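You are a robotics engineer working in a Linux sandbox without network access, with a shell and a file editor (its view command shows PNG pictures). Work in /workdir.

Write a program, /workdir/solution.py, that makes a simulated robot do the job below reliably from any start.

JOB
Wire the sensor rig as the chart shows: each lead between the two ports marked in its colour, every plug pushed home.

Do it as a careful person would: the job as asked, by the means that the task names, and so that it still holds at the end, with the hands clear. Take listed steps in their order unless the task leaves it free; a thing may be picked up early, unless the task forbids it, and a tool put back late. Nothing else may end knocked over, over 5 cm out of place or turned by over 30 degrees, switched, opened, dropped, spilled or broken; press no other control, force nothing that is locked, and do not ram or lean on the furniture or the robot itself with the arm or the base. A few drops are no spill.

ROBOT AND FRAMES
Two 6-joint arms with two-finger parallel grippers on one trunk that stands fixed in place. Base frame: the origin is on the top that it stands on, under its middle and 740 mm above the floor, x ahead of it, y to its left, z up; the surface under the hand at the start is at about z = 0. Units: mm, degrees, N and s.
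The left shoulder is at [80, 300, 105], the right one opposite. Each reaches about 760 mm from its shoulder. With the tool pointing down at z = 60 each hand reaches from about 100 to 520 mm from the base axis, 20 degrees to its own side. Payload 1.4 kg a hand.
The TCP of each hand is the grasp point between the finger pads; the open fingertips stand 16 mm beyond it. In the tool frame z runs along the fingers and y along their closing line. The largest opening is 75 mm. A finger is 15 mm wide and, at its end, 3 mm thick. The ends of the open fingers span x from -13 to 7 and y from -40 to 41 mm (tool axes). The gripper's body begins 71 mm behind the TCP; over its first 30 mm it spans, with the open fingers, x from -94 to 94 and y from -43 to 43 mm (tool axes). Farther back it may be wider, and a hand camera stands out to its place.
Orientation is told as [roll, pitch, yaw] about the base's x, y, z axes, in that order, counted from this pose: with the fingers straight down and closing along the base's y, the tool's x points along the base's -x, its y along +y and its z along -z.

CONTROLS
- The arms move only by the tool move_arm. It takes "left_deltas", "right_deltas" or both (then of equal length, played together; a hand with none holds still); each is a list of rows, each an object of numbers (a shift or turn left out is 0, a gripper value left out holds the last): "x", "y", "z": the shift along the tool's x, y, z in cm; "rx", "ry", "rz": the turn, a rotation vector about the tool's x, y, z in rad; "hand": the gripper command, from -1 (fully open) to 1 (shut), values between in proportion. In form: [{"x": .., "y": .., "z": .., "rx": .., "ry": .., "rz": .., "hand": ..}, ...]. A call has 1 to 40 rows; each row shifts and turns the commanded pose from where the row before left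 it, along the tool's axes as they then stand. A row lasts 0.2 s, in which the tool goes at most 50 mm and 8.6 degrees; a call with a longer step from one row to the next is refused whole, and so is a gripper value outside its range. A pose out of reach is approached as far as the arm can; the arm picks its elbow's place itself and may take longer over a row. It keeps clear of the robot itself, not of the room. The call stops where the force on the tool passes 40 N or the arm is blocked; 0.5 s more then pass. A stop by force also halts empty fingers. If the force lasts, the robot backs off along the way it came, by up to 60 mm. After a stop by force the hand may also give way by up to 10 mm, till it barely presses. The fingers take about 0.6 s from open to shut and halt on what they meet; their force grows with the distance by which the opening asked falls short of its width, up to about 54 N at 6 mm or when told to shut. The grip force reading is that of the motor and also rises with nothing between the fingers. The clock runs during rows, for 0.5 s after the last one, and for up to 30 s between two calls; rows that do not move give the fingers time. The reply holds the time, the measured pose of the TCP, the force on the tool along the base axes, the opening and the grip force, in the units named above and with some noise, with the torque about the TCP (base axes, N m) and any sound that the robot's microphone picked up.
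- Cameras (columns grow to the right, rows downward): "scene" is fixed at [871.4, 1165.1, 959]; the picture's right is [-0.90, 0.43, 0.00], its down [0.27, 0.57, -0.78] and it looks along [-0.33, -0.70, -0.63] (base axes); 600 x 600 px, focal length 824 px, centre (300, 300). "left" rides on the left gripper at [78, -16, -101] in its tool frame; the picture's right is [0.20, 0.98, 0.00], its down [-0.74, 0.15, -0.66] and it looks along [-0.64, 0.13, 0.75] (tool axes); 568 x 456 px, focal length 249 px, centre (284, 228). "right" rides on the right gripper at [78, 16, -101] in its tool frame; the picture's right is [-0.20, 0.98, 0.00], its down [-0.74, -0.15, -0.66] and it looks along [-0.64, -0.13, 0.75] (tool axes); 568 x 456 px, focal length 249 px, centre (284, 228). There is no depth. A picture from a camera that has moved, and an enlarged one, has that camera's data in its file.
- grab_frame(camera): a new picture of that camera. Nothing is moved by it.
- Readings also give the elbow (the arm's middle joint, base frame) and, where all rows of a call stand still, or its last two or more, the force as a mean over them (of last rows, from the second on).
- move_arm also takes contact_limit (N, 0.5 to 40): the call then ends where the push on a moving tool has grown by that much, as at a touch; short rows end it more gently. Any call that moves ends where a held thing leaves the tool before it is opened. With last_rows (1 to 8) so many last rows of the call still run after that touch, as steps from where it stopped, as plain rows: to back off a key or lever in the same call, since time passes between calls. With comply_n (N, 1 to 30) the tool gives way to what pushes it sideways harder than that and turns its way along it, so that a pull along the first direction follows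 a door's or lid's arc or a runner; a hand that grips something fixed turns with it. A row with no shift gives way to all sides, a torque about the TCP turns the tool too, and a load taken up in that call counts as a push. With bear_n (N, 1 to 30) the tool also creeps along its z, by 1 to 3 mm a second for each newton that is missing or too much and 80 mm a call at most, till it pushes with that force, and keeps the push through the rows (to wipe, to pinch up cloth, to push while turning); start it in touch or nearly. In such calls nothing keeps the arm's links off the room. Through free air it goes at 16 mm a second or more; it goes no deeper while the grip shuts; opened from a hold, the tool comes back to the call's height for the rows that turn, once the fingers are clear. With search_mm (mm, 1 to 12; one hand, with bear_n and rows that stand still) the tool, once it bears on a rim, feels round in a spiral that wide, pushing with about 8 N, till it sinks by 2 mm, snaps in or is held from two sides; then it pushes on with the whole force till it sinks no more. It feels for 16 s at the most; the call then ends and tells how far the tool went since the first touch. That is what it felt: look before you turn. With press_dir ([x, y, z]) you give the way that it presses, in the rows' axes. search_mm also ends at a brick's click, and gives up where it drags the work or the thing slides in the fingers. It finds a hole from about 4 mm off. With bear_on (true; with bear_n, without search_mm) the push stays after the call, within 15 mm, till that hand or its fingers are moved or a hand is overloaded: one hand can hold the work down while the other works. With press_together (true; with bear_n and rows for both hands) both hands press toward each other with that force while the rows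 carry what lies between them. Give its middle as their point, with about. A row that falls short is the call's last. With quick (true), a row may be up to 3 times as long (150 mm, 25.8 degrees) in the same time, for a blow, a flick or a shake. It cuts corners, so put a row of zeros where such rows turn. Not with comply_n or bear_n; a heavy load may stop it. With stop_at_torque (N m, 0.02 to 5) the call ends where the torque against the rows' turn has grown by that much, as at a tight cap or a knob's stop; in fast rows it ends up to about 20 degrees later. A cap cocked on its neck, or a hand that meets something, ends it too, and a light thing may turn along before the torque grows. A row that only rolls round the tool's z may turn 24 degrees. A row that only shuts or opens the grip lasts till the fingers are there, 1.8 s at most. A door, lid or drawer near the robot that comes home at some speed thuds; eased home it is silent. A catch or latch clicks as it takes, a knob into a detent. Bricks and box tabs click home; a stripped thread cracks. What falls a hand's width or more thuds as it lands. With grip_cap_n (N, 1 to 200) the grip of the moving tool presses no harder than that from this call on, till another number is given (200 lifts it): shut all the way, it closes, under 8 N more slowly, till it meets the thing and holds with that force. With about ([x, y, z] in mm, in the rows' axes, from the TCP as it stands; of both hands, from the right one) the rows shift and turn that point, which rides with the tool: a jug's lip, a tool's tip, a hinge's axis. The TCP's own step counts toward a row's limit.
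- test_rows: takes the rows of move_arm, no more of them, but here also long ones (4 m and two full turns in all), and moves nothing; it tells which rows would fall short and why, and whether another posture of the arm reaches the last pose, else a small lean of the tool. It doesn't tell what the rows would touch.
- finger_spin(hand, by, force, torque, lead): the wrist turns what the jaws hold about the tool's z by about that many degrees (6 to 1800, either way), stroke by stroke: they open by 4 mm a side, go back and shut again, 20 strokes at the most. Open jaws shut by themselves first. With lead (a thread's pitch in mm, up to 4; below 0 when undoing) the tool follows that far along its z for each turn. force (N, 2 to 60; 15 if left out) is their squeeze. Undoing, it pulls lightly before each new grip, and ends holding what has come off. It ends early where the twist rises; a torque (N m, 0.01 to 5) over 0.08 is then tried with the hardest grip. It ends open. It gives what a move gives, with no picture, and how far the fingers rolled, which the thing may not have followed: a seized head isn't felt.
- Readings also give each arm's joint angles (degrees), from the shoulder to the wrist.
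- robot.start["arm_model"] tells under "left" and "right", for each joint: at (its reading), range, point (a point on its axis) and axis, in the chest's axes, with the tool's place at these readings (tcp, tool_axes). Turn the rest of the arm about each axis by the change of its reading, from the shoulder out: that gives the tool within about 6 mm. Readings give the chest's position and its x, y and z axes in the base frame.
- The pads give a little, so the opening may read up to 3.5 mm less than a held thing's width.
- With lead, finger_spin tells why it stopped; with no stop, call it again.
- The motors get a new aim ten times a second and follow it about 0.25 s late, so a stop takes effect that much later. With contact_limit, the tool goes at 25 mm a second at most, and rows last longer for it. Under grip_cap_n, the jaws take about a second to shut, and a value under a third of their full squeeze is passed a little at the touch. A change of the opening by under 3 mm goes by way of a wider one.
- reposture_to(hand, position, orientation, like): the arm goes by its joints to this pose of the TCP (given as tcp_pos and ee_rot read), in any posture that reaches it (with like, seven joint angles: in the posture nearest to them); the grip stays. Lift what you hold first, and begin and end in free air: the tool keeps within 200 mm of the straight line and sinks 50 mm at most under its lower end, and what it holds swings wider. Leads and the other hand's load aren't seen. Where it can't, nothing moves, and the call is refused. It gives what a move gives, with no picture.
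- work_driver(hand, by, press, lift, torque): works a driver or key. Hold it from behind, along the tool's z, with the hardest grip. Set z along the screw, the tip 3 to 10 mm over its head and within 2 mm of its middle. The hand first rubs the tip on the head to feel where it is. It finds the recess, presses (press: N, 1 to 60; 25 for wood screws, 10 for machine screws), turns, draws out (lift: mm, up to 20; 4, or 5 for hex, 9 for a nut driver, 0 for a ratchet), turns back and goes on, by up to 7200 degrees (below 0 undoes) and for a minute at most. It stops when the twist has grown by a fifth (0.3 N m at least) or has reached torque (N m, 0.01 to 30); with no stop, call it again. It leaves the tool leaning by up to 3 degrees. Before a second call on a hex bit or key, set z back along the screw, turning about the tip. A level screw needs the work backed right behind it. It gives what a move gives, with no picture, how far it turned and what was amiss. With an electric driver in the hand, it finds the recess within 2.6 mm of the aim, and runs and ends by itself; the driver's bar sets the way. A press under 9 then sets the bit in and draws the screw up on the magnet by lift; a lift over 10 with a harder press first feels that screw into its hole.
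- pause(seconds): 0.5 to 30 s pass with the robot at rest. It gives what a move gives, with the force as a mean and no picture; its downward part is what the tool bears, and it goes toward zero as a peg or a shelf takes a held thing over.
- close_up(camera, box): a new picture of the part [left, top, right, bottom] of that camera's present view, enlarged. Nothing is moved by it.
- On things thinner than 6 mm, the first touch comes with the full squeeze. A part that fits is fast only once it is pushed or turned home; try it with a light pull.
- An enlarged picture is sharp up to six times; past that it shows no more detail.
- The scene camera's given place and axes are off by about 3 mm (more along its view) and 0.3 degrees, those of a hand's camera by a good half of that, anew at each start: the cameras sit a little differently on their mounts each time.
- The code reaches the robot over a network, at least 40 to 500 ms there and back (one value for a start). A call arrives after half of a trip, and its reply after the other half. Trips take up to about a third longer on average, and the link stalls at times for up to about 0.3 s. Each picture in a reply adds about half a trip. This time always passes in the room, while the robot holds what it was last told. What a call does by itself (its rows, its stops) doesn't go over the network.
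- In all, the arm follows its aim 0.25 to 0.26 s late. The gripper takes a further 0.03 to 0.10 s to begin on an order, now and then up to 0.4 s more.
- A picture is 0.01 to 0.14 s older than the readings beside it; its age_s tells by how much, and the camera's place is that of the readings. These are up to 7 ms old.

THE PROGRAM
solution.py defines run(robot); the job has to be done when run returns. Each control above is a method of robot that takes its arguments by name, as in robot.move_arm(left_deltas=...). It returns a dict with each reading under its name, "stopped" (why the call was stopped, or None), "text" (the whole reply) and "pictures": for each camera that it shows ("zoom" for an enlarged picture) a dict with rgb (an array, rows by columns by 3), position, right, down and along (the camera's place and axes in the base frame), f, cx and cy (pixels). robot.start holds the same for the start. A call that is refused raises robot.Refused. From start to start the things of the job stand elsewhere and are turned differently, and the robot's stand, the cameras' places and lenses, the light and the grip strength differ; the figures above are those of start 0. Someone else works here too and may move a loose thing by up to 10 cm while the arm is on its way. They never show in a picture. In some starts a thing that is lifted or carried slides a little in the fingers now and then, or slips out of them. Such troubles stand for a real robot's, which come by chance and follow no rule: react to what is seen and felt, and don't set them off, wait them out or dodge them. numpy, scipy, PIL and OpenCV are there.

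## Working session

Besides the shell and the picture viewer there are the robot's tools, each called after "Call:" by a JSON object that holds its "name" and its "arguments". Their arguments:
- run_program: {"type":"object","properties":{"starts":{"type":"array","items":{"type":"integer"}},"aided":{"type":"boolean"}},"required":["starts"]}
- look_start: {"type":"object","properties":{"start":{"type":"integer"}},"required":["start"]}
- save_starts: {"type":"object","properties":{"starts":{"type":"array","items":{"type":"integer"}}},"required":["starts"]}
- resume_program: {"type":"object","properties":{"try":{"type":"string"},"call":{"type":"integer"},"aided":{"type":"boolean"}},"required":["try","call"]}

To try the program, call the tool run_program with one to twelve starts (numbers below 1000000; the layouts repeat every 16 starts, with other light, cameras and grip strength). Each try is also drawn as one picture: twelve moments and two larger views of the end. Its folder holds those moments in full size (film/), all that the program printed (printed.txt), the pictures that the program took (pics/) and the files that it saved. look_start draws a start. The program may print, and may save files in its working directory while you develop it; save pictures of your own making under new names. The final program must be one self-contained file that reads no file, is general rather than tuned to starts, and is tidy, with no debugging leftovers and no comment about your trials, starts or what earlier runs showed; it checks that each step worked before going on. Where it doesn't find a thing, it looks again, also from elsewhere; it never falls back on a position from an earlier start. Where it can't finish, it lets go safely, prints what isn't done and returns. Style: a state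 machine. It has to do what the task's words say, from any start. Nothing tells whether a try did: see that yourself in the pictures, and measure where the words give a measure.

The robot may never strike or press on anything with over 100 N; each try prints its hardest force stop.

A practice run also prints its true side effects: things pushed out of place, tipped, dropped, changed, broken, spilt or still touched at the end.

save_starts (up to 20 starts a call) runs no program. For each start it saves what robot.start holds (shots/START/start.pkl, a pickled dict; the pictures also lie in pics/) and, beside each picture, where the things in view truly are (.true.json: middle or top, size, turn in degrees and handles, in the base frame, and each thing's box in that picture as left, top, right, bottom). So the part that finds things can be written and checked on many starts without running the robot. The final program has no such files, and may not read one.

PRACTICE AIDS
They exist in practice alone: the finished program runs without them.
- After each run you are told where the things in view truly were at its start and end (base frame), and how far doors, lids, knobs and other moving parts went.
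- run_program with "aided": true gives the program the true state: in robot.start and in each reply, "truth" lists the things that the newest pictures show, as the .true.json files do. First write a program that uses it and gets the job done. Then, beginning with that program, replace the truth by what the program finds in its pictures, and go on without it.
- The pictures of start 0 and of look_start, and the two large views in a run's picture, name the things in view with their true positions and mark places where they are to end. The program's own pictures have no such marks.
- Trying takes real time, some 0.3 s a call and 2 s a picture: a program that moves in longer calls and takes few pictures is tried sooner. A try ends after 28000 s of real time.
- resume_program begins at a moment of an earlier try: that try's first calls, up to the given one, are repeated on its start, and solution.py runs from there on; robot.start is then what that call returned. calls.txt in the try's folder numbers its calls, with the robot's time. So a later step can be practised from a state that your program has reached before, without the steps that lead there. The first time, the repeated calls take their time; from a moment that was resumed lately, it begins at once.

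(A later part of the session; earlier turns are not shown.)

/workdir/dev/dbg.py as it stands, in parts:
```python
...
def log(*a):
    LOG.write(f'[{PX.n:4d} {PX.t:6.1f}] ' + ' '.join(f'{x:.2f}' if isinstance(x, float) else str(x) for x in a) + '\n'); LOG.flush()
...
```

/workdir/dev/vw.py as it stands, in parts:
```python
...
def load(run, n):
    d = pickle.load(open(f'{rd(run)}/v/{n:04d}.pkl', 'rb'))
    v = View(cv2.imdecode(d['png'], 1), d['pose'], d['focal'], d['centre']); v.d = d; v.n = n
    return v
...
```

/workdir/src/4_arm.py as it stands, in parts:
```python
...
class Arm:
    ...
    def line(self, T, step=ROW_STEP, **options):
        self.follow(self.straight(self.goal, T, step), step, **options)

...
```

Call:
{"name": "run_program", "arguments": {"starts": [104,28,15,100,105,110,107,108,99,96,97,101], "aided": true}}

```text
start 104: the program ran to its end; ended at 765 s after 295 calls; force stops 0; side effects: orange lead b is still touched; picture: runs/048_start104/film.png
truly, at the start (base frame, mm): blue lead middle [542.0, 431.0, 4.0]; blue plug middle [431.0, 391.0, 5.0], turned -60.0 degrees; blue plug middle [451.0, 357.0, 5.0], turned -59.0 degrees; yellow lead middle [566.0, 382.0, 4.0]; yellow plug middle [473.0, 310.0, 6.0], turned -43.0 degrees; yellow plug middle [498.0, 280.0, 6.0], turned -42.0 degrees; red lead middle [657.0, 275.0, 3.0]; red plug middle [549.0, 229.0, 6.0], turned -57.0 degrees; red plug middle [570.0, 195.0, 6.0], turned -57.0 degrees; green lead middle [-35.0, 55.0, 3.0]; green plug middle [28.0, 166.0, 7.0], turned -39.0 degrees; green plug middle [60.0, 141.0, 7.0], turned -39.0 degrees; purple lead middle [47.0, -132.0, 4.0]; purple plug middle [124.0, -34.0, 5.0], turned -45.0 degrees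; purple plug middle [141.0, -76.0, 5.0], turned -42.0 degrees; orange lead middle [54.0, -193.0, 4.0]
truly, at the end (base frame, mm): blue lead middle [542.0, 431.0, 4.0]; blue plug middle [431.0, 391.0, 5.0], turned -60.0 degrees; blue plug middle [451.0, 357.0, 5.0], turned -59.0 degrees; yellow lead middle [566.0, 382.0, 4.0]; yellow plug middle [473.0, 310.0, 6.0], turned -43.0 degrees; yellow plug middle [498.0, 280.0, 6.0], turned -42.0 degrees; red lead middle [657.0, 275.0, 3.0]; red plug middle [549.0, 229.0, 6.0], turned -57.0 degrees; red plug middle [570.0, 195.0, 6.0], turned -57.0 degrees; green lead middle [-35.0, 55.0, 3.0]; green plug middle [28.0, 166.0, 7.0], turned -39.0 degrees; green plug middle [60.0, 141.0, 7.0], turned -39.0 degrees; purple lead middle [223.0, -63.0, 6.0]; purple plug middle [114.0, -19.0, 5.0], turned 59.0 degrees; purple plug middle [128.0, -1.0, 5.0], turned 77.0 degrees; orange lead middle [241.0, -45.0, 72.0]
plugs 0 popped 0 rounds 1 sim 765s real 2256s cpu 47s

start 28: the program ran to its end; ended at 773 s after 299 calls; force stops 0; side effects: orange lead a is still touched; picture: runs/048_start28/film.png
truly, at the start (base frame, mm): blue lead middle [548.0, 538.0, 3.0]; blue plug middle [455.0, 467.0, 5.0], turned -43.0 degrees; blue plug middle [484.0, 439.0, 5.0], turned -43.0 degrees; yellow lead middle [636.0, 447.0, 4.0]; yellow plug middle [538.0, 375.0, 5.0], turned -45.0 degrees; yellow plug middle [568.0, 351.0, 5.0], turned -42.0 degrees; red lead middle [687.0, 408.0, 4.0]; red plug middle [627.0, 307.0, 6.0], turned -24.0 degrees; red plug middle [663.0, 292.0, 6.0], turned -21.0 degrees; green lead middle [4.0, 111.0, 3.0]; green plug middle [127.0, 147.0, 7.0], turned -82.0 degrees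; green plug middle [132.0, 107.0, 7.0], turned -82.0 degrees; purple lead middle [112.0, -59.0, 3.0]; purple plug middle [194.0, 25.0, 5.0], turned -54.0 degrees; purple plug middle [218.0, -7.0, 5.0], turned -54.0 degrees; orange lead middle [180.0, -132.0, 3.0]
truly, at the end (base frame, mm): blue lead middle [548.0, 538.0, 3.0]; blue plug middle [455.0, 467.0, 5.0], turned -43.0 degrees; blue plug middle [484.0, 439.0, 5.0], turned -43.0 degrees; yellow lead middle [636.0, 447.0, 4.0]; yellow plug middle [538.0, 375.0, 5.0], turned -45.0 degrees; yellow plug middle [568.0, 351.0, 5.0], turned -42.0 degrees; red lead middle [687.0, 408.0, 4.0]; red plug middle [627.0, 307.0, 6.0], turned -24.0 degrees; red plug middle [663.0, 292.0, 6.0], turned -21.0 degrees; green lead middle [4.0, 111.0, 3.0]; green plug middle [132.0, 107.0, 7.0], turned -82.0 degrees; purple lead middle [112.0, -59.0, 3.0]; purple plug middle [194.0, 25.0, 5.0], turned -54.0 degrees; purple plug middle [216.0, -5.0, 5.0], turned -53.0 degrees; orange lead middle [340.0, 29.0, 51.0]; orange plug middle [317.0, 75.0, 100.0], turned -17.0 degrees
plugs 0 popped 0 rounds 1 sim 772s real 2166s cpu 45s

start 15: the program ran to its end; ended at 778 s after 265 calls; force stops 0; side effects: orange lead a is still touched; picture: runs/048_start15/film.png
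truly, at the start (base frame, mm): blue lead middle [390.0, 510.0, 3.0]; blue plug middle [318.0, 417.0, 5.0], turned -28.0 degrees; blue plug middle [353.0, 399.0, 5.0], turned -28.0 degrees; yellow lead middle [578.0, 382.0, 3.0]; yellow plug middle [477.0, 317.0, 6.0], turned -48.0 degrees; yellow plug middle [504.0, 287.0, 6.0], turned -48.0 degrees; red lead middle [645.0, 346.0, 3.0]; red plug middle [544.0, 283.0, 6.0], turned -48.0 degrees; red plug middle [571.0, 254.0, 6.0], turned -48.0 degrees; green lead middle [-68.0, 78.0, 3.0]; green plug middle [26.0, 165.0, 7.0], turned -56.0 degrees; green plug middle [48.0, 131.0, 7.0], turned -56.0 degrees; purple lead middle [14.0, -126.0, 3.0]; purple plug middle [108.0, -55.0, 5.0], turned -63.0 degrees; purple plug middle [126.0, -90.0, 5.0], turned -63.0 degrees; orange lead middle [243.0, -290.0, 3.0]
truly, at the end (base frame, mm): blue lead middle [390.0, 510.0, 3.0]; blue plug middle [318.0, 417.0, 5.0], turned -28.0 degrees; blue plug middle [353.0, 399.0, 5.0], turned -28.0 degrees; yellow lead middle [578.0, 382.0, 3.0]; green lead middle [-68.0, 78.0, 3.0]; green plug middle [26.0, 165.0, 7.0], turned -56.0 degrees; green plug middle [48.0, 131.0, 7.0], turned -56.0 degrees; purple lead middle [14.0, -126.0, 3.0]; purple plug middle [108.0, -55.0, 5.0], turned -63.0 degrees; purple plug middle [126.0, -90.0, 5.0], turned -63.0 degrees; orange lead middle [258.0, -52.0, 55.0]; orange plug middle [251.0, 6.0, 101.0], turned -40.0 degrees; orange plug middle [396.0, -1.0, 6.0], turned -58.0 degrees; wiring chart middle [586.0, 0.0, 133.0], turned -118.0 degrees
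plugs 0 popped 0 rounds 1 sim 777s real 1912s cpu 40s

start 100: the program ran to its end; ended at 763 s after 276 calls; force stops 0; side effects: orange lead b is still touched; picture: runs/048_start100/film.png
truly, at the start (base frame, mm): blue lead middle [643.0, 517.0, 4.0]; blue plug middle [534.0, 474.0, 5.0], turned -58.0 degrees; blue plug middle [551.0, 449.0, 5.0], turned -66.0 degrees; yellow lead middle [627.0, 467.0, 4.0]; yellow plug middle [543.0, 390.0, 6.0], turned 126.0 degrees; yellow plug middle [564.0, 365.0, 6.0], turned 149.0 degrees; red lead middle [697.0, 418.0, 3.0]; red plug middle [644.0, 312.0, 6.0], turned -15.0 degrees; red plug middle [683.0, 302.0, 6.0], turned -16.0 degrees; green lead middle [40.0, -16.0, 3.0]; green plug middle [127.0, 78.0, 7.0], turned -52.0 degrees; green plug middle [152.0, 46.0, 7.0], turned -52.0 degrees; purple lead middle [129.0, -79.0, 3.0]; purple plug middle [199.0, 16.0, 5.0], turned -46.0 degrees; purple plug middle [227.0, -13.0, 5.0], turned -46.0 degrees; orange lead middle [240.0, -155.0, 3.0]
truly, at the end (base frame, mm): blue lead middle [643.0, 517.0, 4.0]; blue plug middle [534.0, 474.0, 5.0], turned -58.0 degrees; blue plug middle [551.0, 449.0, 5.0], turned -66.0 degrees; yellow lead middle [627.0, 467.0, 4.0]; yellow plug middle [543.0, 390.0, 6.0], turned 126.0 degrees; yellow plug middle [564.0, 365.0, 6.0], turned 149.0 degrees; red lead middle [697.0, 418.0, 3.0]; red plug middle [644.0, 312.0, 6.0], turned -15.0 degrees; red plug middle [683.0, 302.0, 6.0], turned -16.0 degrees; green lead middle [40.0, -16.0, 3.0]; green plug middle [127.0, 78.0, 7.0], turned -52.0 degrees; green plug middle [152.0, 46.0, 7.0], turned -52.0 degrees; purple lead middle [129.0, -79.0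, 3.0]; purple plug middle [199.0, 16.0, 5.0], turned -46.0 degrees; purple plug middle [227.0, -13.0, 5.0], turned -46.0 degrees; orange lead middle [288.0, 42.0, 90.0]
plugs 0 popped 0 rounds 1 sim 763s real 2179s cpu 43s

start 105: the program ran to its end; ended at 776 s after 287 calls; force stops 0; side effects: orange lead b is still touched; picture: runs/048_start105/film.png
truly, at the start (base frame, mm): blue lead middle [551.0, 544.0, 3.0]; blue plug middle [461.0, 469.0, 5.0], turned -41.0 degrees; blue plug middle [491.0, 443.0, 5.0], turned -41.0 degrees; yellow lead middle [692.0, 438.0, 3.0]; yellow plug middle [575.0, 409.0, 6.0], turned -70.0 degrees; yellow plug middle [592.0, 374.0, 6.0], turned -63.0 degrees; red lead middle [647.0, 333.0, 4.0]; red plug middle [613.0, 218.0, 6.0], turned -10.0 degrees; red plug middle [651.0, 217.0, 6.0], turned -4.0 degrees; green lead middle [85.0, -49.0, 4.0]; green plug middle [108.0, 77.0, 7.0], turned -19.0 degrees; orange lead middle [198.0, -123.0, 3.0]; wiring chart middle [512.0, -67.0, 133.0], turned -147.0 degrees
truly, at the end (base frame, mm): blue lead middle [551.0, 544.0, 3.0]; blue plug middle [461.0, 469.0, 5.0], turned -41.0 degrees; blue plug middle [491.0, 443.0, 5.0], turned -41.0 degrees; yellow lead middle [692.0, 438.0, 3.0]; yellow plug middle [575.0, 409.0, 6.0], turned -70.0 degrees; yellow plug middle [592.0, 374.0, 6.0], turned -63.0 degrees; red lead middle [647.0, 333.0, 4.0]; red plug middle [613.0, 218.0, 6.0], turned -10.0 degrees; red plug middle [651.0, 217.0, 6.0], turned -4.0 degrees; green lead middle [85.0, -49.0, 4.0]; green plug middle [108.0, 77.0, 7.0], turned -19.0 degrees; purple lead middle [114.0, -99.0, 4.0]; purple plug middle [205.0, -25.0, 5.0],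 turned -41.0 degrees; orange lead middle [320.0, 59.0, 72.0]; orange plug middle [290.0, 200.0, 14.0], turned -152.0 degrees; orange plug middle [322.0, 83.0, 101.0], turned -32.0 degrees
plugs 0 popped 0 rounds 1 sim 776s real 2250s cpu 44s

start 110: the program ran to its end; ended at 777 s after 267 calls; force stops 0; side effects: orange lead b is still touched; picture: runs/048_start110/film.png
truly, at the start (base frame, mm): blue lead middle [399.0, 549.0, 3.0]; blue plug middle [353.0, 441.0, 5.0], turned -14.0 degrees; blue plug middle [391.0, 431.0, 5.0], turned -14.0 degrees; yellow lead middle [643.0, 465.0, 3.0]; yellow plug middle [552.0, 387.0, 6.0], turned -40.0 degrees; yellow plug middle [583.0, 361.0, 6.0], turned -40.0 degrees; red lead middle [694.0, 326.0, 3.0]; red plug middle [632.0, 226.0, 6.0], turned -22.0 degrees; red plug middle [669.0, 211.0, 6.0], turned -22.0 degrees; green lead middle [72.0, 84.0, 3.0]; green plug middle [112.0, 206.0, 7.0], turned -27.0 degrees; green plug middle [148.0, 187.0, 7.0], turned -27.0 degrees; purple lead middle [122.0, -45.0, 3.0]; purple plug middle [195.0, 47.0, 5.0], turned -48.0 degrees; purple plug middle [222.0, 17.0, 5.0], turned -48.0 degrees; orange lead middle [138.0, -132.0, 3.0]
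truly, at the end (base frame, mm): blue lead middle [399.0, 549.0, 3.0]; blue plug middle [353.0, 441.0, 5.0], turned -14.0 degrees; blue plug middle [391.0, 431.0, 5.0], turned -14.0 degrees; yellow lead middle [643.0, 465.0, 3.0]; yellow plug middle [552.0, 387.0, 6.0], turned -40.0 degrees; yellow plug middle [583.0, 361.0, 6.0], turned -40.0 degrees; red lead middle [694.0, 326.0, 3.0]; red plug middle [632.0, 226.0, 6.0], turned -22.0 degrees; red plug middle [669.0, 211.0, 6.0], turned -22.0 degrees; green lead middle [72.0, 84.0, 3.0]; green plug middle [112.0, 206.0, 7.0], turned -27.0 degrees; green plug middle [148.0, 187.0, 7.0], turned -27.0 degrees; purple lead middle [122.0, -45.0, 3.0]; purple plug middle [195.0, 47.0, 5.0], turned -48.0 degrees; purple plug middle [222.0, 18.0, 5.0], turned -48.0 degrees; orange lead middle [291.0, 35.0, 69.0]
plugs 0 popped 0 rounds 1 sim 777s real 2218s cpu 41s

start 107: the program ran to its end; ended at 776 s after 277 calls; force stops 0; side effects: orange lead b is still touched; orange lead is still touched; picture: runs/048_start107/film.png
truly, at the start (base frame, mm): blue lead middle [452.0, 424.0, 3.0]; blue plug middle [336.0, 410.0, 5.0], turned -73.0 degrees; blue plug middle [347.0, 371.0, 5.0], turned -73.0 degrees; yellow lead middle [536.0, 377.0, 3.0]; yellow plug middle [445.0, 299.0, 6.0], turned -40.0 degrees; yellow plug middle [476.0, 273.0, 6.0], turned -40.0 degrees; red lead middle [638.0, 251.0, 3.0]; red plug middle [522.0, 228.0, 6.0], turned -69.0 degrees; red plug middle [537.0, 191.0, 6.0], turned -69.0 degrees; green lead middle [-19.0, 58.0, 3.0]; green plug middle [72.0, 148.0, 7.0], turned -54.0 degrees; green plug middle [96.0, 115.0, 7.0], turned -54.0 degrees; purple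 lead middle [32.0, -129.0, 3.0]; purple plug middle [124.0, -54.0, 5.0], turned -61.0 degrees; purple plug middle [143.0, -89.0, 5.0], turned -61.0 degrees; orange lead middle [104.0, -217.0, 3.0]
truly, at the end (base frame, mm): blue lead middle [452.0, 424.0, 3.0]; blue plug middle [336.0, 410.0, 5.0], turned -73.0 degrees; blue plug middle [347.0, 371.0, 5.0], turned -73.0 degrees; yellow lead middle [536.0, 377.0, 3.0]; yellow plug middle [445.0, 299.0, 6.0], turned -40.0 degrees; yellow plug middle [476.0, 273.0, 6.0], turned -40.0 degrees; red lead middle [638.0, 251.0, 3.0]; red plug middle [522.0, 228.0, 6.0], turned -69.0 degrees; red plug middle [537.0, 191.0, 6.0], turned -69.0 degrees; green lead middle [-20.0, 59.0, 3.0]; green plug middle [72.0, 148.0, 7.0], turned -54.0 degrees; green plug middle [94.0, 117.0, 7.0], turned -57.0 degrees; purple lead middle [32.0, -129.0, 3.0]; purple plug middle [123.0, -54.0, 5.0], turned -59.0 degrees; purple plug middle [143.0, -89.0, 5.0], turned -61.0 degrees; orange lead middle [329.0, 48.0, 77.0]
plugs 0 popped 0 rounds 1 sim 776s real 2228s cpu 42s

start 108: the program ran to its end; ended at 763 s after 304 calls; force stops 0; side effects: orange lead b is still touched; picture: runs/048_start108/film.png
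truly, at the start (base frame, mm): blue lead middle [548.0, 538.0, 3.0]; blue plug middle [455.0, 467.0, 5.0], turned -43.0 degrees; blue plug middle [484.0, 439.0, 5.0], turned -43.0 degrees; yellow lead middle [636.0, 447.0, 4.0]; yellow plug middle [538.0, 375.0, 5.0], turned -45.0 degrees; yellow plug middle [568.0, 351.0, 5.0], turned -42.0 degrees; red lead middle [687.0, 408.0, 4.0]; red plug middle [627.0, 307.0, 6.0], turned -24.0 degrees; red plug middle [663.0, 292.0, 6.0], turned -21.0 degrees; green lead middle [4.0, 111.0, 3.0]; green plug middle [127.0, 147.0, 7.0], turned -82.0 degrees; green plug middle [132.0, 107.0, 7.0], turned -82.0 degrees; purple lead middle [112.0, -59.0, 3.0]; purple plug middle [194.0, 25.0, 5.0], turned -54.0 degrees; purple plug middle [218.0, -7.0, 5.0], turned -54.0 degrees; orange lead middle [180.0, -132.0, 3.0]
truly, at the end (base frame, mm): blue lead middle [548.0, 538.0, 3.0]; blue plug middle [455.0, 467.0, 5.0], turned -43.0 degrees; blue plug middle [484.0, 439.0, 5.0], turned -43.0 degrees; yellow lead middle [636.0, 447.0, 4.0]; yellow plug middle [538.0, 375.0, 5.0], turned -45.0 degrees; yellow plug middle [568.0, 351.0, 5.0], turned -42.0 degrees; red lead middle [687.0, 408.0, 4.0]; red plug middle [627.0, 307.0, 6.0], turned -24.0 degrees; red plug middle [663.0, 292.0, 6.0], turned -21.0 degrees; green lead middle [0.0, 108.0, 3.0]; green plug middle [122.0, 157.0, 7.0], turned -77.0 degrees; green plug middle [119.0, 129.0, 7.0], turned -62.0 degrees; purple lead middle [112.0, -59.0, 3.0]; purple plug middle [194.0, 25.0, 5.0], turned -54.0 degrees; purple plug middle [218.0, -7.0, 5.0], turned -55.0 degrees; orange lead middle [358.0, 51.0, 78.0]
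plugs 0 popped 0 rounds 1 sim 763s real 2083s cpu 47s

start 99: the program ran to its end; ended at 764 s after 282 calls; force stops 0; side effects: orange lead b is still touched; orange lead is still touched; picture: runs/048_start99/film.png
truly, at the start (base frame, mm): blue lead middle [506.0, 504.0, 3.0]; blue plug middle [397.0, 461.0, 5.0], turned -59.0 degrees; blue plug middle [417.0, 427.0, 5.0], turned -59.0 degrees; yellow lead middle [644.0, 488.0, 3.0]; yellow plug middle [564.0, 399.0, 6.0], turned -33.0 degrees; yellow plug middle [597.0, 378.0, 6.0], turned -33.0 degrees; red lead middle [700.0, 371.0, 3.0]; red plug middle [595.0, 317.0, 6.0], turned -53.0 degrees; red plug middle [619.0, 285.0, 6.0], turned -53.0 degrees; green lead middle [18.0, 22.0, 3.0]; green plug middle [89.0, 128.0, 7.0], turned -43.0 degrees; green plug middle [118.0, 101.0, 7.0], turned -43.0 degrees; purple lead middle [140.0, -52.0, 3.0]; purple plug middle [232.0, 21.0, 5.0], turned -62.0 degrees; purple plug middle [251.0, -15.0, 5.0], turned -62.0 degrees; orange lead middle [292.0, -188.0, 3.0]
truly, at the end (base frame, mm): blue lead middle [506.0, 504.0, 3.0]; blue plug middle [397.0, 461.0, 5.0], turned -59.0 degrees; blue plug middle [417.0, 427.0, 5.0], turned -59.0 degrees; yellow lead middle [644.0, 488.0, 3.0]; yellow plug middle [564.0, 399.0, 6.0], turned -33.0 degrees; yellow plug middle [597.0, 378.0, 6.0], turned -33.0 degrees; red lead middle [700.0, 371.0, 3.0]; red plug middle [595.0, 317.0, 6.0], turned -53.0 degrees; red plug middle [619.0, 285.0, 6.0], turned -53.0 degrees; green lead middle [18.0, 22.0, 3.0]; green plug middle [89.0, 128.0, 7.0], turned -43.0 degrees; green plug middle [118.0, 101.0, 7.0], turned -43.0 degrees; purple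 lead middle [140.0, -52.0, 3.0]; purple plug middle [232.0, 21.0, 5.0], turned -62.0 degrees; purple plug middle [252.0, -14.0, 5.0], turned -64.0 degrees; orange lead middle [348.0, -9.0, 89.0]
plugs 0 popped 0 rounds 1 sim 764s real 2143s cpu 43s

start 96: the program ran to its end; ended at 766 s after 321 calls; force stops 0; side effects: purple lead b is still touched; purple lead is still touched; picture: runs/048_start96/film.png
truly, at the start (base frame, mm): blue lead middle [433.0, 585.0, 3.0]; blue plug middle [380.0, 481.0, 5.0], turned -18.0 degrees; blue plug middle [418.0, 469.0, 5.0], turned -18.0 degrees; yellow lead middle [617.0, 454.0, 3.0]; yellow plug middle [531.0, 371.0, 6.0], turned -37.0 degrees; yellow plug middle [563.0, 347.0, 6.0], turned -37.0 degrees; red lead middle [678.0, 392.0, 3.0]; red plug middle [584.0, 321.0, 6.0], turned -43.0 degrees; red plug middle [613.0, 294.0, 6.0], turned -43.0 degrees; green lead middle [10.0, 70.0, 3.0]; green plug middle [90.0, 171.0, 7.0], turned -47.0 degrees; green plug middle [117.0, 141.0, 7.0], turned -47.0 degrees; purple lead middle [98.0, -18.0, 3.0]; purple plug middle [206.0, 29.0, 5.0], turned -76.0 degrees; purple plug middle [215.0, -10.0, 5.0], turned -76.0 degrees; orange lead middle [145.0, -150.0, 3.0]
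truly, at the end (base frame, mm): blue lead middle [433.0, 585.0, 3.0]; blue plug middle [380.0, 481.0, 5.0], turned -18.0 degrees; blue plug middle [418.0, 469.0, 5.0], turned -18.0 degrees; yellow lead middle [617.0, 454.0, 3.0]; yellow plug middle [531.0, 371.0, 6.0], turned -37.0 degrees; yellow plug middle [563.0, 347.0, 6.0], turned -37.0 degrees; red lead middle [678.0, 392.0, 3.0]; red plug middle [584.0, 321.0, 6.0], turned -43.0 degrees; red plug middle [613.0, 294.0, 6.0], turned -43.0 degrees; green lead middle [10.0, 70.0, 3.0]; green plug middle [90.0, 171.0, 7.0], turned -47.0 degrees; green plug middle [117.0, 141.0, 7.0], turned -47.0 degrees; purple lead middle [509.0, 294.0, 71.0]; purple plug middle [504.0, 142.0, 14.0], turned -174.0 degrees; purple plug middle [429.0, 321.0, 84.0], turned 135.0 degrees; orange lead middle [145.0, -150.0, 3.0]
plugs 0 popped 0 rounds 1 sim 766s real 2100s cpu 48s

start 97: the program ran to its end; ended at 785 s after 335 calls; force stops 0; side effects: blue lead b is still touched; picture: runs/048_start97/film.png
truly, at the start (base frame, mm): blue lead middle [522.0, 567.0, 3.0]; blue plug middle [433.0, 490.0, 5.0], turned -39.0 degrees; blue plug middle [464.0, 465.0, 5.0], turned -39.0 degrees; yellow lead middle [633.0, 482.0, 3.0]; yellow plug middle [554.0, 392.0, 6.0], turned -32.0 degrees; yellow plug middle [588.0, 371.0, 6.0], turned -32.0 degrees; red lead middle [680.0, 386.0, 3.0]; red plug middle [590.0, 310.0, 6.0], turned -40.0 degrees; red plug middle [620.0, 284.0, 6.0], turned -40.0 degrees; green lead middle [9.0, -6.0, 3.0]; green plug middle [93.0, 91.0, 7.0], turned -50.0 degrees; green plug middle [119.0, 60.0, 7.0], turned -50.0 degrees; purple lead middle [89.0, -43.0,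 3.0]; purple plug middle [186.0, 32.0, 5.0], turned -57.0 degrees; purple plug middle [195.0, -8.0, 5.0], turned -55.0 degrees; orange lead middle [145.0, -126.0, 3.0]
truly, at the end (base frame, mm): blue lead middle [436.0, 351.0, 66.0]; blue plug middle [317.0, 288.0, 17.0], turned -100.0 degrees; blue plug middle [433.0, 323.0, 94.0], turned -45.0 degrees; yellow lead middle [633.0, 482.0, 3.0]; yellow plug middle [554.0, 392.0, 6.0], turned -32.0 degrees; yellow plug middle [588.0, 371.0, 6.0], turned -32.0 degrees; red lead middle [680.0, 386.0, 3.0]; red plug middle [590.0, 310.0, 6.0], turned -40.0 degrees; red plug middle [620.0, 284.0, 6.0], turned -40.0 degrees; green lead middle [9.0, -6.0, 3.0]; green plug middle [93.0, 91.0, 7.0], turned -50.0 degrees; green plug middle [119.0, 60.0, 7.0], turned -50.0 degrees; purple lead middle [89.0, -43.0, 3.0]; purple plug middle [186.0, 32.0, 5.0], turned -57.0 degrees; purple plug middle [195.0, -8.0, 5.0], turned -55.0 degrees; orange lead middle [145.0, -126.0, 3.0]
plugs 0 popped 0 rounds 1 sim 785s real 2048s cpu 51s

start 101: the program ran to its end; ended at 762 s after 306 calls; force stops 0; side effects: purple lead b is still touched; purple lead is still touched; picture: runs/048_start101/film.png
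truly, at the start (base frame, mm): blue lead middle [518.0, 460.0, 3.0]; blue plug middle [416.0, 402.0, 5.0], turned -51.0 degrees; blue plug middle [442.0, 371.0, 5.0], turned -51.0 degrees; yellow lead middle [579.0, 368.0, 3.0]; yellow plug middle [473.0, 312.0, 6.0], turned -53.0 degrees; yellow plug middle [497.0, 280.0, 6.0], turned -53.0 degrees; red lead middle [634.0, 315.0, 3.0]; red plug middle [531.0, 257.0, 6.0], turned -51.0 degrees; red plug middle [556.0, 226.0, 6.0], turned -51.0 degrees; green lead middle [-22.0, -8.0, 3.0]; green plug middle [33.0, 108.0, 7.0], turned -34.0 degrees; green plug middle [66.0, 85.0, 7.0], turned -34.0 degrees; purple lead middle [85.0, -138.0, 3.0]; purple plug middle [181.0, -70.0, 5.0], turned -64.0 degrees; purple plug middle [198.0, -106.0, 5.0], turned -64.0 degrees; orange lead middle [165.0, -280.0, 3.0]
truly, at the end (base frame, mm): blue lead middle [518.0, 460.0, 3.0]; blue plug middle [416.0, 402.0, 5.0], turned -51.0 degrees; blue plug middle [442.0, 371.0, 5.0], turned -51.0 degrees; yellow lead middle [579.0, 368.0, 3.0]; yellow plug middle [473.0, 312.0, 6.0], turned -53.0 degrees; yellow plug middle [497.0, 280.0, 6.0], turned -53.0 degrees; red lead middle [634.0, 315.0, 3.0]; red plug middle [531.0, 257.0, 6.0], turned -51.0 degrees; red plug middle [556.0, 226.0, 6.0], turned -51.0 degrees; green lead middle [-22.0, -8.0, 3.0]; green plug middle [33.0, 108.0, 7.0], turned -34.0 degrees; green plug middle [66.0, 85.0, 7.0], turned -34.0 degrees; purple lead middle [402.0, 104.0, 98.0]; purple plug middle [336.0, 176.0, 22.0], turned 156.0 degrees; purple plug middle [316.0, 72.0, 79.0], turned 136.0 degrees; orange lead middle [165.0, -280.0, 3.0]
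plugs 0 popped 0 rounds 1 sim 762s real 2325s cpu 46s
```

```bash
cd /workdir/dev && cat > aim.py <<'EOF'
import glob, json, sys, numpy as np, re
T=[]
for d in sorted(glob.glob(f'../runs/0{sys.argv[1]}_start*')):
    for l in open(d+'/log.txt'):
        if 'TRIAL' in l: t=json.loads(l[l.index('{'):]); t['run']=d.split('start')[1]; t['n']=int(l[1:5]); t['usb']=t['port'] in (0,3,6,10); t['ok']=t['end'][2]<-4.5; T.append(t)
if __name__=='__main__':
    print(len(T))
    def tab(name,R):
        out=f'{name:18s} n{len(R):3d} '
        for lo,hi in ((-9,-4),(-4,-2),(-2,0),(0,2),(2,4),(4,9)):
            S=[t for t in R if lo<=t['start'][0]<hi]
            out+=f"| {sum(t['ok'] for t in S):2d}/{len(S):2d} t{np.median([t['dt'] for t in S if t['ok']] or [0]):4.1f} "
        print(out)
    for u in (0,1):
        R=[t for t in T if t['usb']==u]
        tab('usb' if u else 'sync',R)
        for w in (5,9): tab(f' w{w}',[t for t in R if t['w']==w])
        for p in sorted({t['port'] for t in R}): tab(f' port{p}',[t for t in R if t['port']==p])
        for k in sorted({t['run'] for t in R}): tab(f' run{k}',[t for t in R if t['run']==k])
        for lo,hi in ((-9,-1.5),(-1.5,0),(0,1.5),(1.5,9)): tab(f' side{lo}',[t for t in R if lo<=t['start'][1]<hi])
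EOF
python3 aim.py 48
```

```text
316
sync               n228 |  1/28 t15.7 | 12/36 t 5.9 | 20/38 t 7.2 | 29/43 t 5.4 | 13/37 t 6.0 |  5/46 t 6.8 
 w5                n150 |  1/21 t15.7 |  9/25 t 5.8 | 15/29 t 7.4 | 18/29 t 6.2 | 11/23 t 6.7 |  2/23 t 8.8 
 w9                n 78 |  0/ 7 t 0.0 |  3/11 t 6.9 |  5/ 9 t 6.9 | 11/14 t 5.2 |  2/14 t 5.0 |  3/23 t 6.8 
 port1             n 43 |  0/ 8 t 0.0 |  1/ 4 t 5.4 |  4/11 t 7.1 |  1/ 5 t 5.5 |  3/ 9 t 5.3 |  0/ 6 t 0.0 
 port5             n 91 |  0/10 t 0.0 |  8/17 t 5.7 |  7/13 t 6.9 | 12/17 t 7.0 |  4/13 t 8.4 |  2/21 t 4.7 
 port7             n 52 |  1/ 6 t15.7 |  1/ 9 t 6.0 |  4/ 8 t 7.8 |  8/11 t 5.2 |  3/ 9 t 5.3 |  1/ 9 t 6.8 
 port11            n 42 |  0/ 4 t 0.0 |  2/ 6 t 9.2 |  5/ 6 t 4.9 |  8/10 t 5.2 |  3/ 6 t 6.7 |  2/10 t10.2 
 run100            n 25 |  0/ 1 t 0.0 |  1/ 1 t 6.4 |  3/ 3 t 6.9 |  2/ 3 t10.2 |  0/ 6 t 0.0 |  0/11 t 0.0 
 run104            n 27 |  0/ 0 t 0.0 |  0/ 5 t 0.0 |  1/ 7 t 9.5 |  5/ 6 t 5.5 |  4/ 4 t 7.0 |  2/ 5 t 6.8 
 run105            n 26 |  1/ 6 t15.7 |  1/ 1 t 5.0 |  4/ 4 t 6.5 |  2/ 7 t 5.0 |  0/ 4 t 0.0 |  0/ 4 t 0.0 
 run107            n 25 |  0/ 2 t 0.0 |  5/ 9 t 5.5 |  1/ 1 t 7.4 |  3/ 5 t 5.2 |  1/ 6 t 6.0 |  0/ 2 t 0.0 
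 run108            n 28 |  0/ 4 t 0.0 |  2/ 4 t 5.5 |  7/ 8 t 6.3 |  4/ 5 t 7.2 |  1/ 3 t 9.0 |  0/ 4 t 0.0 
 run110            n 23 |  0/ 5 t 0.0 |  0/ 2 t 0.0 |  1/ 7 t 5.2 |  2/ 2 t 6.2 |  0/ 2 t 0.0 |  0/ 5 t 0.0 
 run15             n 23 |  0/ 2 t 0.0 |  0/ 5 t 0.0 |  0/ 3 t 0.0 |  2/ 5 t 7.3 |  4/ 5 t 5.5 |  1/ 3 t12.3 
 run28             n 25 |  0/ 7 t 0.0 |  0/ 4 t 0.0 |  0/ 2 t 0.0 |  3/ 4 t 8.1 |  2/ 2 t 4.9 |  2/ 6 t 5.4 
 run99             n 26 |  0/ 1 t 0.0 |  3/ 5 t 6.9 |  3/ 3 t 7.7 |  6/ 6 t 5.2 |  1/ 5 t10.8 |  0/ 6 t 0.0 
 side-9            n 17 |  0/ 2 t 0.0 |  1/ 4 t 8.9 |  0/ 6 t 0.0 |  0/ 0 t 0.0 |  0/ 1 t 0.0 |  0/ 4 t 0.0 
 side-1.5          n 62 |  0/10 t 0.0 |  1/11 t 7.2 |  4/ 9 t 5.6 |  5/13 t 5.4 |  3/ 7 t 7.2 |  1/12 t 4.1 
 side0             n114 |  1/11 t15.7 |  7/12 t 6.0 | 15/20 t 7.7 | 20/25 t 5.3 |  6/24 t 5.7 |  2/22 t 6.0 
 side1.5           n 35 |  0/ 5 t 0.0 |  3/ 9 t 5.3 |  1/ 3 t 6.1 |  4/ 5 t 5.3 |  4/ 5 t 7.8 |  2/ 8 t10.2 
usb                n 88 |  0/ 3 t 0.0 |  7/14 t 4.3 | 11/14 t 4.2 | 15/18 t 4.6 |  7/13 t 7.7 |  6/26 t10.7 
 w5                n 57 |  0/ 1 t 0.0 |  6/12 t 4.3 | 10/12 t 4.4 | 11/12 t 4.7 |  3/ 7 t12.9 |  3/13 t10.9 
 w9                n 31 |  0/ 2 t 0.0 |  1/ 2 t 4.1 |  1/ 2 t 4.2 |  4/ 6 t 4.2 |  4/ 6 t 6.7 |  3/13 t10.3 
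 port0             n 20 |  0/ 1 t 0.0 |  1/ 4 t 5.3 |  2/ 3 t 4.9 |  1/ 1 t 4.8 |  3/ 4 t12.9 |  1/ 7 t10.9 
 port3             n 20 |  0/ 0 t 0.0 |  1/ 3 t 4.8 |  1/ 1 t 5.7 |  7/ 8 t 4.6 |  1/ 2 t 8.3 |  0/ 6 t 0.0 
 port6             n 28 |  0/ 1 t 0.0 |  1/ 3 t 4.1 |  5/ 5 t 4.0 |  5/ 7 t 4.4 |  2/ 4 t 4.8 |  5/ 8 t10.4 
 port10            n 20 |  0/ 1 t 0.0 |  4/ 4 t 4.2 |  3/ 5 t 4.2 |  2/ 2 t11.7 |  1/ 3 t 5.6 |  0/ 5 t 0.0 
 run101            n 28 |  0/ 1 t 0.0 |  2/ 4 t 4.4 |  3/ 5 t 3.8 |  5/ 7 t 4.7 |  1/ 2 t15.9 |  0/ 9 t 0.0 
 run96             n 30 |  0/ 0 t 0.0 |  0/ 3 t 0.0 |  4/ 4 t 4.4 |  5/ 6 t 4.4 |  5/ 6 t 7.7 |  3/11 t10.9 
 run97             n 30 |  0/ 2 t 0.0 |  5/ 7 t 4.3 |  4/ 5 t 5.3 |  5/ 5 t 4.7 |  1/ 5 t 5.2 |  3/ 6 t10.3 
 side-9            n 11 |  0/ 1 t 0.0 |  2/ 2 t 4.8 |  1/ 1 t 5.9 |  1/ 2 t 4.5 |  2/ 2 t14.4 |  2/ 3 t10.6 
 side-1.5          n 34 |  0/ 2 t 0.0 |  4/ 7 t 4.3 |  6/ 6 t 4.4 |  8/ 8 t 4.6 |  3/ 4 t 5.6 |  2/ 7 t10.8 
 side0             n 37 |  0/ 0 t 0.0 |  1/ 5 t 4.1 |  4/ 5 t 4.1 |  6/ 8 t 4.8 |  2/ 7 t 6.8 |  2/12 t12.4 
 side1.5           n  6 |  0/ 0 t 0.0 |  0/ 0 t 0.0 |  0/ 2 t 0.0 |  0/ 0 t 0.0 |  0/ 0 t 0.0 |  0/ 4 t 0.0 
```

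```bash
cd /workdir/dev && cat > aim2.py <<'EOF'
from aim import *
from scipy.optimize import minimize
np.set_printoptions(precision=1,suppress=True,linewidth=200)
for u in (0,1):
    R=[t for t in T if t['usb']==u]; runs=sorted({t['run'] for t in R}); ports=sorted({t['port'] for t in R})
    X=np.array([t['start'][:2] for t in R]); y=np.array([t['ok'] for t in R]); ri=np.array([runs.index(t['run']) for t in R]); pi=np.array([ports.index(t['port']) for t in R]); w9=np.array([t['w']==9 for t in R])
    def un(x): return x[:2],x[2:6],x[6:6+2*len(runs)].reshape(-1,2),x[6+2*len(runs):].reshape(-1,2)
    def f(x):
        b,(r5,r9,s,p0),br,bp=un(x); d=np.linalg.norm(X-b-br[ri]-bp[pi],axis=1)
        p=0.002+0.99/(1+np.exp(-p0))/(1+np.exp((d-np.where(w9,r9,r5))/np.exp(s)))
        return -np.sum(np.log(np.where(y,p,1-p)))+0.5*np.sum((br/[2,1])**2)+0.5*np.sum((bp/[1,.7])**2)
    x=minimize(f,np.r_[0,0,3,3,-0.5,2,np.zeros(2*len(runs)+2*len(ports))],method='BFGS').x
    b,(r5,r9,s,p0),br,bp=un(x); print('bias',b,'r5',round(r5,1),'r9',round(r9,1),'soft',round(np.exp(s),2),'p0',round(1/(1+np.exp(-p0)),2))
    for k,v in zip(runs,br):
        E=np.array([t['end'][:2] for t in R if t['run']==k and t['ok']]); print(' run',k,'fit',b+v,'end',E.mean(0),'sd',E.std(0),len(E),'h',np.mean([t['h'] for t in R if t['run']==k]).round(1), 'mouth',np.mean([t['mouth'][:2] for t in R if t['run']==k and t['seen']],0))
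    for k,v in zip(ports,bp):
        E=np.array([t['end'][:2] for t in R if t['port']==k and t['ok']]); print(' port',k,'fit',b+v,'end',E.mean(0),'sd',E.std(0),len(E))
    K=[t for t in R if t['ok']]; A=np.array([t['start'][:2] for t in K]); E=np.array([t['end'][:2] for t in K])
    print('end-start',(E-A).mean(0),(E-A).std(0))
    for k in runs:
        print(k,' '.join(f"p{t['port']}({t['start'][0]},{t['start'][1]})>({t['end'][0]},{t['end'][1]})t{t['dt']:.0f}" for t in sorted(K,key=lambda t:t['port']) if t['run']==k))
EOF
python3 aim2.py 48
```

```text
bias [0.6 1.2] r5 3.2 r9 2.7 soft 0.0 p0 0.97
 run 100 fit [-0.9  1.3] end [-1.5  0.5] sd [0.8 0.4] 6 h 2.3 mouth [-0.1 -0.7]
 run 104 fit [2.3 1.4] end [2.3 0.5] sd [0.1 0.3] 12 h 2.4 mouth [ 0.6 -0.1]
 run 105 fit [-1.9  1.2] end [-1.2 -0.6] sd [0.7 0.3] 8 h 2.2 mouth [ 0.3 -0.7]
 run 107 fit [-0.6  1.8] end [-1.4  0.5] sd [0.7 0.4] 10 h 2.4 mouth [ 0.4 -0.7]
 run 108 fit [-0.7  1.1] end [-1.6  0.4] sd [0.6 0.3] 14 h 1.8 mouth [-0.1 -0.1]
 run 110 fit [1.3 0.2] end [ 0.7 -1.5] sd [0.7 0.1] 3 h 2.7 mouth [ 0.1 -0.4]
 run 15 fit [3.2 1.9] end [1.5 1. ] sd [0.6 0.4] 7 h 2.1 mouth [ 0.1 -0.1]
 run 28 fit [2.8 1.4] end [2.2 0.4] sd [0.6 0.2] 7 h 1.7 mouth [-0.1 -0.2]
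 run 99 fit [-0.5  1.1] end [-0.8 -0.8] sd [0.6 0.6] 13 h 2.2 mouth [ 0.1 -0.4]
 port 1 fit [0.7 2. ] end [ 0.3 -0.1] sd [1.8 0.6] 9
 port 5 fit [0.9 1.1] end [-0.6  0.1] sd [1.5 0.9] 33
 port 7 fit [0.6 1.5] end [0.4 0.1] sd [1.5 0.6] 18
 port 11 fit [0.  0.4] end [0.1 0.2] sd [1.8 0.8] 20
end-start [-0.4 -0.5] [1.7 1.2]
100 p1(-0.1,0.7)>(-0.0,0.4)t8 p5(1.4,0.0)>(-1.0,-0.2)t6 p5(-2.6,1.0)>(-2.4,1.0)t6 p5(1.6,-0.0)>(-2.2,0.8)t14 p5(-1.2,-1.5)>(-2.1,0.7)t7 p11(-1.1,0.4)>(-1.4,0.3)t5
104 p1(3.8,3.3)>(2.3,0.1)t5 p1(1.6,-0.4)>(2.0,0.2)t6 p5(4.6,0.5)>(2.2,1.1)t5 p5(0.7,0.4)>(2.5,0.1)t8 p5(1.0,0.8)>(2.2,0.8)t8 p7(2.1,-0.5)>(2.1,0.2)t7 p11(2.3,1.7)>(2.4,0.0)t10 p11(4.0,2.0)>(2.3,0.6)t8 p11(-0.3,0.0)>(2.5,0.5)t10 p11(0.5,0.1)>(2.4,0.6)t5 p11(2.8,0.2)>(2.4,0.7)t7 p11(0.7,1.7)>(2.2,0.7)t5
105 p1(-1.8,0.9)>(-0.7,-0.6)t8 p5(-1.7,0.1)>(-1.2,-0.6)t18 p5(-1.2,0.9)>(-1.8,-1.0)t4 p5(-2.5,2.3)>(-2.3,-0.3)t5 p7(-5.0,1.3)>(-0.5,0.0)t16 p7(-0.0,-0.5)>(-0.2,-0.2)t5 p11(-1.5,-0.1)>(-1.2,-0.8)t5 p11(-0.0,-0.4)>(-2.1,-1.0)t5
107 p1(-2.3,2.1)>(-1.3,0.2)t5 p5(-2.4,0.8)>(-1.7,0.7)t6 p5(-2.4,1.7)>(-2.7,1.2)t5 p5(0.6,-0.0)>(-2.2,1.0)t6 p5(2.9,1.3)>(-0.9,-0.2)t6 p7(-1.7,0.2)>(-0.6,0.1)t7 p7(-0.0,0.1)>(-0.5,0.6)t5 p11(-2.6,-1.9)>(-1.2,0.7)t9 p11(0.5,0.0)>(-0.8,0.1)t5 p11(-3.3,0.4)>(-1.8,0.6)t10
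108 p1(2.2,0.3)>(-1.8,0.3)t9 p1(-1.6,2.2)>(-2.3,-0.1)t6 p5(-0.6,1.1)>(-1.4,0.3)t8 p5(-3.0,1.4)>(-2.2,0.3)t5 p5(-1.6,-1.0)>(-1.9,0.7)t4 p5(-0.3,-1.1)>(-2.0,0.8)t6 p5(0.5,1.0)>(-1.8,-0.1)t5 p7(-0.1,-0.0)>(-1.7,0.1)t8 p7(-2.2,0.0)>(-1.1,-0.1)t6 p7(1.1,-0.5)>(-0.7,0.7)t9 p7(-2.0,1.3)>(-0.3,0.3)t7 p11(-0.4,0.4)>(-1.7,0.7)t5 p11(0.2,1.1)>(-2.1,0.5)t10 p11(1.3,1.2)>(-1.4,0.8)t5
110 p1(-0.7,0.4)>(1.3,-1.6)t5 p5(1.0,1.5)>(-0.3,-1.3)t5 p11(0.5,0.6)>(1.2,-1.6)t7
15 p5(3.1,1.8)>(1.1,1.6)t14 p5(2.9,-0.3)>(1.4,0.6)t6 p5(1.8,2.0)>(0.5,1.3)t9 p7(1.2,2.8)>(2.6,1.1)t5 p7(3.4,1.2)>(2.1,0.5)t5 p11(5.4,2.5)>(1.4,0.8)t12 p11(3.2,0.7)>(1.6,1.2)t5
28 p1(2.1,1.0)>(3.0,0.2)t5 p5(0.8,0.5)>(1.6,0.6)t8 p5(4.5,-1.0)>(1.7,0.4)t4 p5(1.4,0.3)>(1.6,0.4)t5 p7(0.5,1.0)>(1.9,0.7)t12 p7(4.3,1.0)>(2.8,0.4)t7 p7(3.2,2.3)>(2.9,0.1)t5
99 p5(0.5,0.5)>(-0.4,-1.8)t5 p5(-2.6,-0.1)>(-1.0,-1.1)t7 p5(-2.8,1.2)>(-1.2,-1.3)t7 p5(0.8,0.7)>(-0.6,-1.0)t8 p5(2.8,-0.2)>(-0.8,-0.7)t11 p5(-3.1,0.2)>(-1.4,0.2)t6 p5(-1.1,1.0)>(-0.4,-1.5)t8 p7(-0.0,-0.1)>(-0.1,-1.2)t5 p7(-2.0,0.3)>(-0.5,-0.6)t8 p7(0.7,0.3)>(0.1,-0.8)t5 p7(0.2,0.2)>(-1.1,-0.3)t5 p11(-0.0,-0.0)>(-1.5,-1.3)t5 p11(-1.3,0.4)>(-1.9,0.5)t5
bias [ 0.8 -3.7] r5 5.1 r9 5.4 soft 0.0 p0 0.89
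 run 101 fit [-0.2 -4.5] end [-0.9 -0.4] sd [0.4 0.5] 11 h -1.5 mouth [ 0.7 -0.1]
 run 96 fit [ 1.8 -3.5] end [-0.2  0.3] sd [0.5 0.9] 17 h -2.1 mouth [0.4 0.3]
 run 97 fit [ 0.7 -3.2] end [-1.  -0.2] sd [1.  0.3] 18 h -1.6 mouth [0.4 0.2]
 port 0 fit [ 0.9 -3.8] end [-0.5  0.3] sd [0.8 0.7] 8
 port 3 fit [ 0.5 -4.1] end [-0.9 -0.3] sd [0.6 0.8] 10
 port 6 fit [ 1.4 -3.6] end [-0.6 -0. ] sd [1.  0.6] 18
 port 10 fit [ 0.3 -3.5] end [-0.7 -0.1] sd [0.6 0.5] 10
end-start [-1.5  0.6] [2.5 1.4]
101 p0(3.2,-3.6)>(-0.9,-0.6)t16 p0(0.3,-0.5)>(-0.4,0.2)t5 p3(0.2,-0.8)>(-1.1,-0.4)t5 p3(0.9,-3.2)>(-1.0,-0.3)t4 p3(-3.1,-0.9)>(-1.0,-0.0)t5 p6(-2.0,0.0)>(-0.4,0.2)t4 p6(1.8,-1.2)>(-1.7,-0.8)t4 p6(-0.5,0.2)>(-1.5,-1.1)t4 p6(-2.6,-0.2)>(-1.4,-0.3)t4 p6(-2.0,-0.1)>(-0.5,-0.0)t4 p10(1.2,0.2)>(-0.5,-1.2)t18
96 p0(-0.2,0.4)>(-0.2,0.2)t5 p0(3.9,-2.7)>(0.5,1.7)t13 p0(5.9,-3.3)>(0.1,0.6)t11 p0(2.7,-0.1)>(0.3,0.8)t8 p3(0.5,1.1)>(-1.2,-2.6)t4 p3(3.9,0.4)>(0.2,0.6)t8 p6(1.0,-0.5)>(-0.9,0.1)t4 p6(-0.9,-1.1)>(-0.5,-0.4)t5 p6(1.1,0.8)>(0.2,0.2)t4 p6(3.9,-0.5)>(0.1,0.4)t4 p6(6.1,0.2)>(-1.0,1.1)t10 p6(6.8,-1.3)>(-0.2,0.9)t11 p6(1.5,-0.4)>(-0.4,0.3)t5 p6(1.2,-0.6)>(-0.4,0.5)t4 p10(-0.9,-0.3)>(0.3,0.4)t4 p10(-1.9,0.1)>(0.1,0.5)t4 p10(3.1,-0.4)>(-0.8,0.3)t6
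97 p0(-0.7,-0.1)>(-1.2,-0.1)t5 p0(-2.7,-2.7)>(-2.2,-0.6)t5 p3(-0.0,-0.2)>(-1.0,-0.3)t5 p3(0.1,0.2)>(-0.7,-0.2)t8 p3(-1.5,-0.4)>(-0.6,0.3)t6 p3(1.5,-0.0)>(-0.9,-0.1)t4 p3(0.2,-1.1)>(-2.2,-0.3)t5 p6(4.1,0.5)>(-2.5,-0.4)t14 p6(6.7,-2.2)>(0.8,0.1)t10 p6(2.8,0.0)>(1.7,-0.4)t5 p6(4.6,-0.3)>(-0.8,0.1)t10 p6(-1.4,-1.3)>(-1.8,-1.1)t4 p10(-3.2,1.2)>(-1.2,-0.1)t4 p10(-2.0,-2.4)>(-1.3,-0.5)t6 p10(-2.2,-0.4)>(-0.7,0.1)t4 p10(0.6,0.2)>(-0.4,0.2)t5 p10(-2.1,-2.0)>(-1.3,-0.0)t4 p10(-3.1,-0.5)>(-1.6,-0.5)t4/workdir/dev/aim2.py:10: RuntimeWarning: overflow encountered in exp
  p=0.002+0.99/(1+np.exp(-p0))/(1+np.exp((d-np.where(w9,r9,r5))/np.exp(s)))
/workdir/dev/aim2.py:10: RuntimeWarning: overflow encountered in exp
  p=0.002+0.99/(1+np.exp(-p0))/(1+np.exp((d-np.where(w9,r9,r5))/np.exp(s)))
/workdir/dev/aim2.py:10: RuntimeWarning: overflow encountered in exp
  p=0.002+0.99/(1+np.exp(-p0))/(1+np.exp((d-np.where(w9,r9,r5))/np.exp(s)))
/workdir/dev/aim2.py:10: RuntimeWarning: overflow encountered in exp
  p=0.002+0.99/(1+np.exp(-p0))/(1+np.exp((d-np.where(w9,r9,r5))/np.exp(s)))
```

```bash
cd /workdir/dev && cat > aim3.py <<'EOF'
from aim import *
import cv2
im=np.full((520,1040,3),255,np.uint8)
for u in (0,1):
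    R=[t for t in T if t['usb']==u]
    c=np.array([260+520*u,260])
    for r in (2,4,6): cv2.circle(im,tuple(c),r*28,(200,200,200),1)
    cv2.line(im,(c[0]-250,260),(c[0]+250,260),(200,200,200)); cv2.line(im,(c[0],10),(c[0],510),(200,200,200))
    for t in R:
        E=np.mean([s['end'][:2] for s in R if s['run']==t['run'] and s['ok']],0)
        p=(c+(np.array(t['start'][:2])-E)*[28,-28]).astype(int)
        col=(0,160,0) if t['ok'] else (0,0,255)
        if t['w']==5: cv2.circle(im,tuple(p),4,col,-1)
        else: cv2.circle(im,tuple(p),4,col,1)
cv2.imwrite('../v/a.png',im)
EOF
python3 aim3.py 48; python3 - <<'EOF'
import pickle, numpy as np
R=[r for r in pickle.load(open('/workdir/dev/po.pkl','rb')) if r['ok'] and abs(r['fwd'])<5.5 and r['z']<-7.5]
K={'red':0,'green':1,'yellow':2,'orange':2,'blue':3,'purple':3}
keys=sorted({r['key'] for r in R})
for ax in ('fwd','side'):
    A=np.zeros((len(R),4+len(keys))); y=np.array([r[ax] for r in R])
    for i,r in enumerate(R): A[i,K[r['colour']]]=1; A[i,4+keys.index(r['key'])]=1
    x=np.linalg.lstsq(np.vstack([A,0.3*np.eye(A.shape[1])[4:]]),np.r_[y,np.zeros(len(keys))],rcond=None)[0]
    res=y-A@x
    print(ax,'kinds',x[:4].round(2),'run sd',x[4:].std().round(2),'res',res.std().round(2),[res[[K[r['colour']]==k for r in R]].std().round(2) for k in range(4)],'seen',res[[r['seen'] for r in R]].std().round(2),'unseen',res[[not r['seen'] for r in R]].std().round(2))
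    # sequential prediction
    for k in range(4):
        P=[];Y=[]
        for i,r in enumerate(R):
            if K[r['colour']]!=k: continue
            prev=[s[ax]-x[K[s['colour']]] for s in R if s['key']==r['key'] and s['n']<r['n']]
            if prev: P.append(np.sum(prev)/(len(prev)+0.7)); Y.append(r[ax]-x[k])
        P,Y=np.array(P),np.array(Y); print('   kind',k,len(P),'sd before',Y.std().round(2),'after',(Y-P).std().round(2),'slope',(P@Y/(P@P)).round(2))
EOF
```

```text
fwd kinds [ 1.14  1.1   0.74 -0.65] run sd 0.82 res 0.92 [np.float64(0.77), np.float64(0.99), np.float64(0.99), np.float64(0.91)] seen 0.88 unseen 1.11
   kind 0 52 sd before 0.84 after 0.79 slope 0.63
   kind 1 74 sd before 1.31 after 1.24 slope 0.73
   kind 2 150 sd before 1.25 after 1.1 slope 0.94
   kind 3 150 sd before 1.12 after 1.03 slope 0.75
side kinds [ 0.15 -0.48 -0.11 -0.3 ] run sd 0.68 res 0.86 [np.float64(0.64), np.float64(0.91), np.float64(0.88), np.float64(0.95)] seen 0.85 unseen 0.92
   kind 0 52 sd before 0.67 after 0.64 slope 0.57
   kind 1 74 sd before 1.34 after 1.23 slope 1.01
   kind 2 150 sd before 1.13 after 0.96 slope 0.99
   kind 3 150 sd before 1.07 after 1.03 slope 0.6
```

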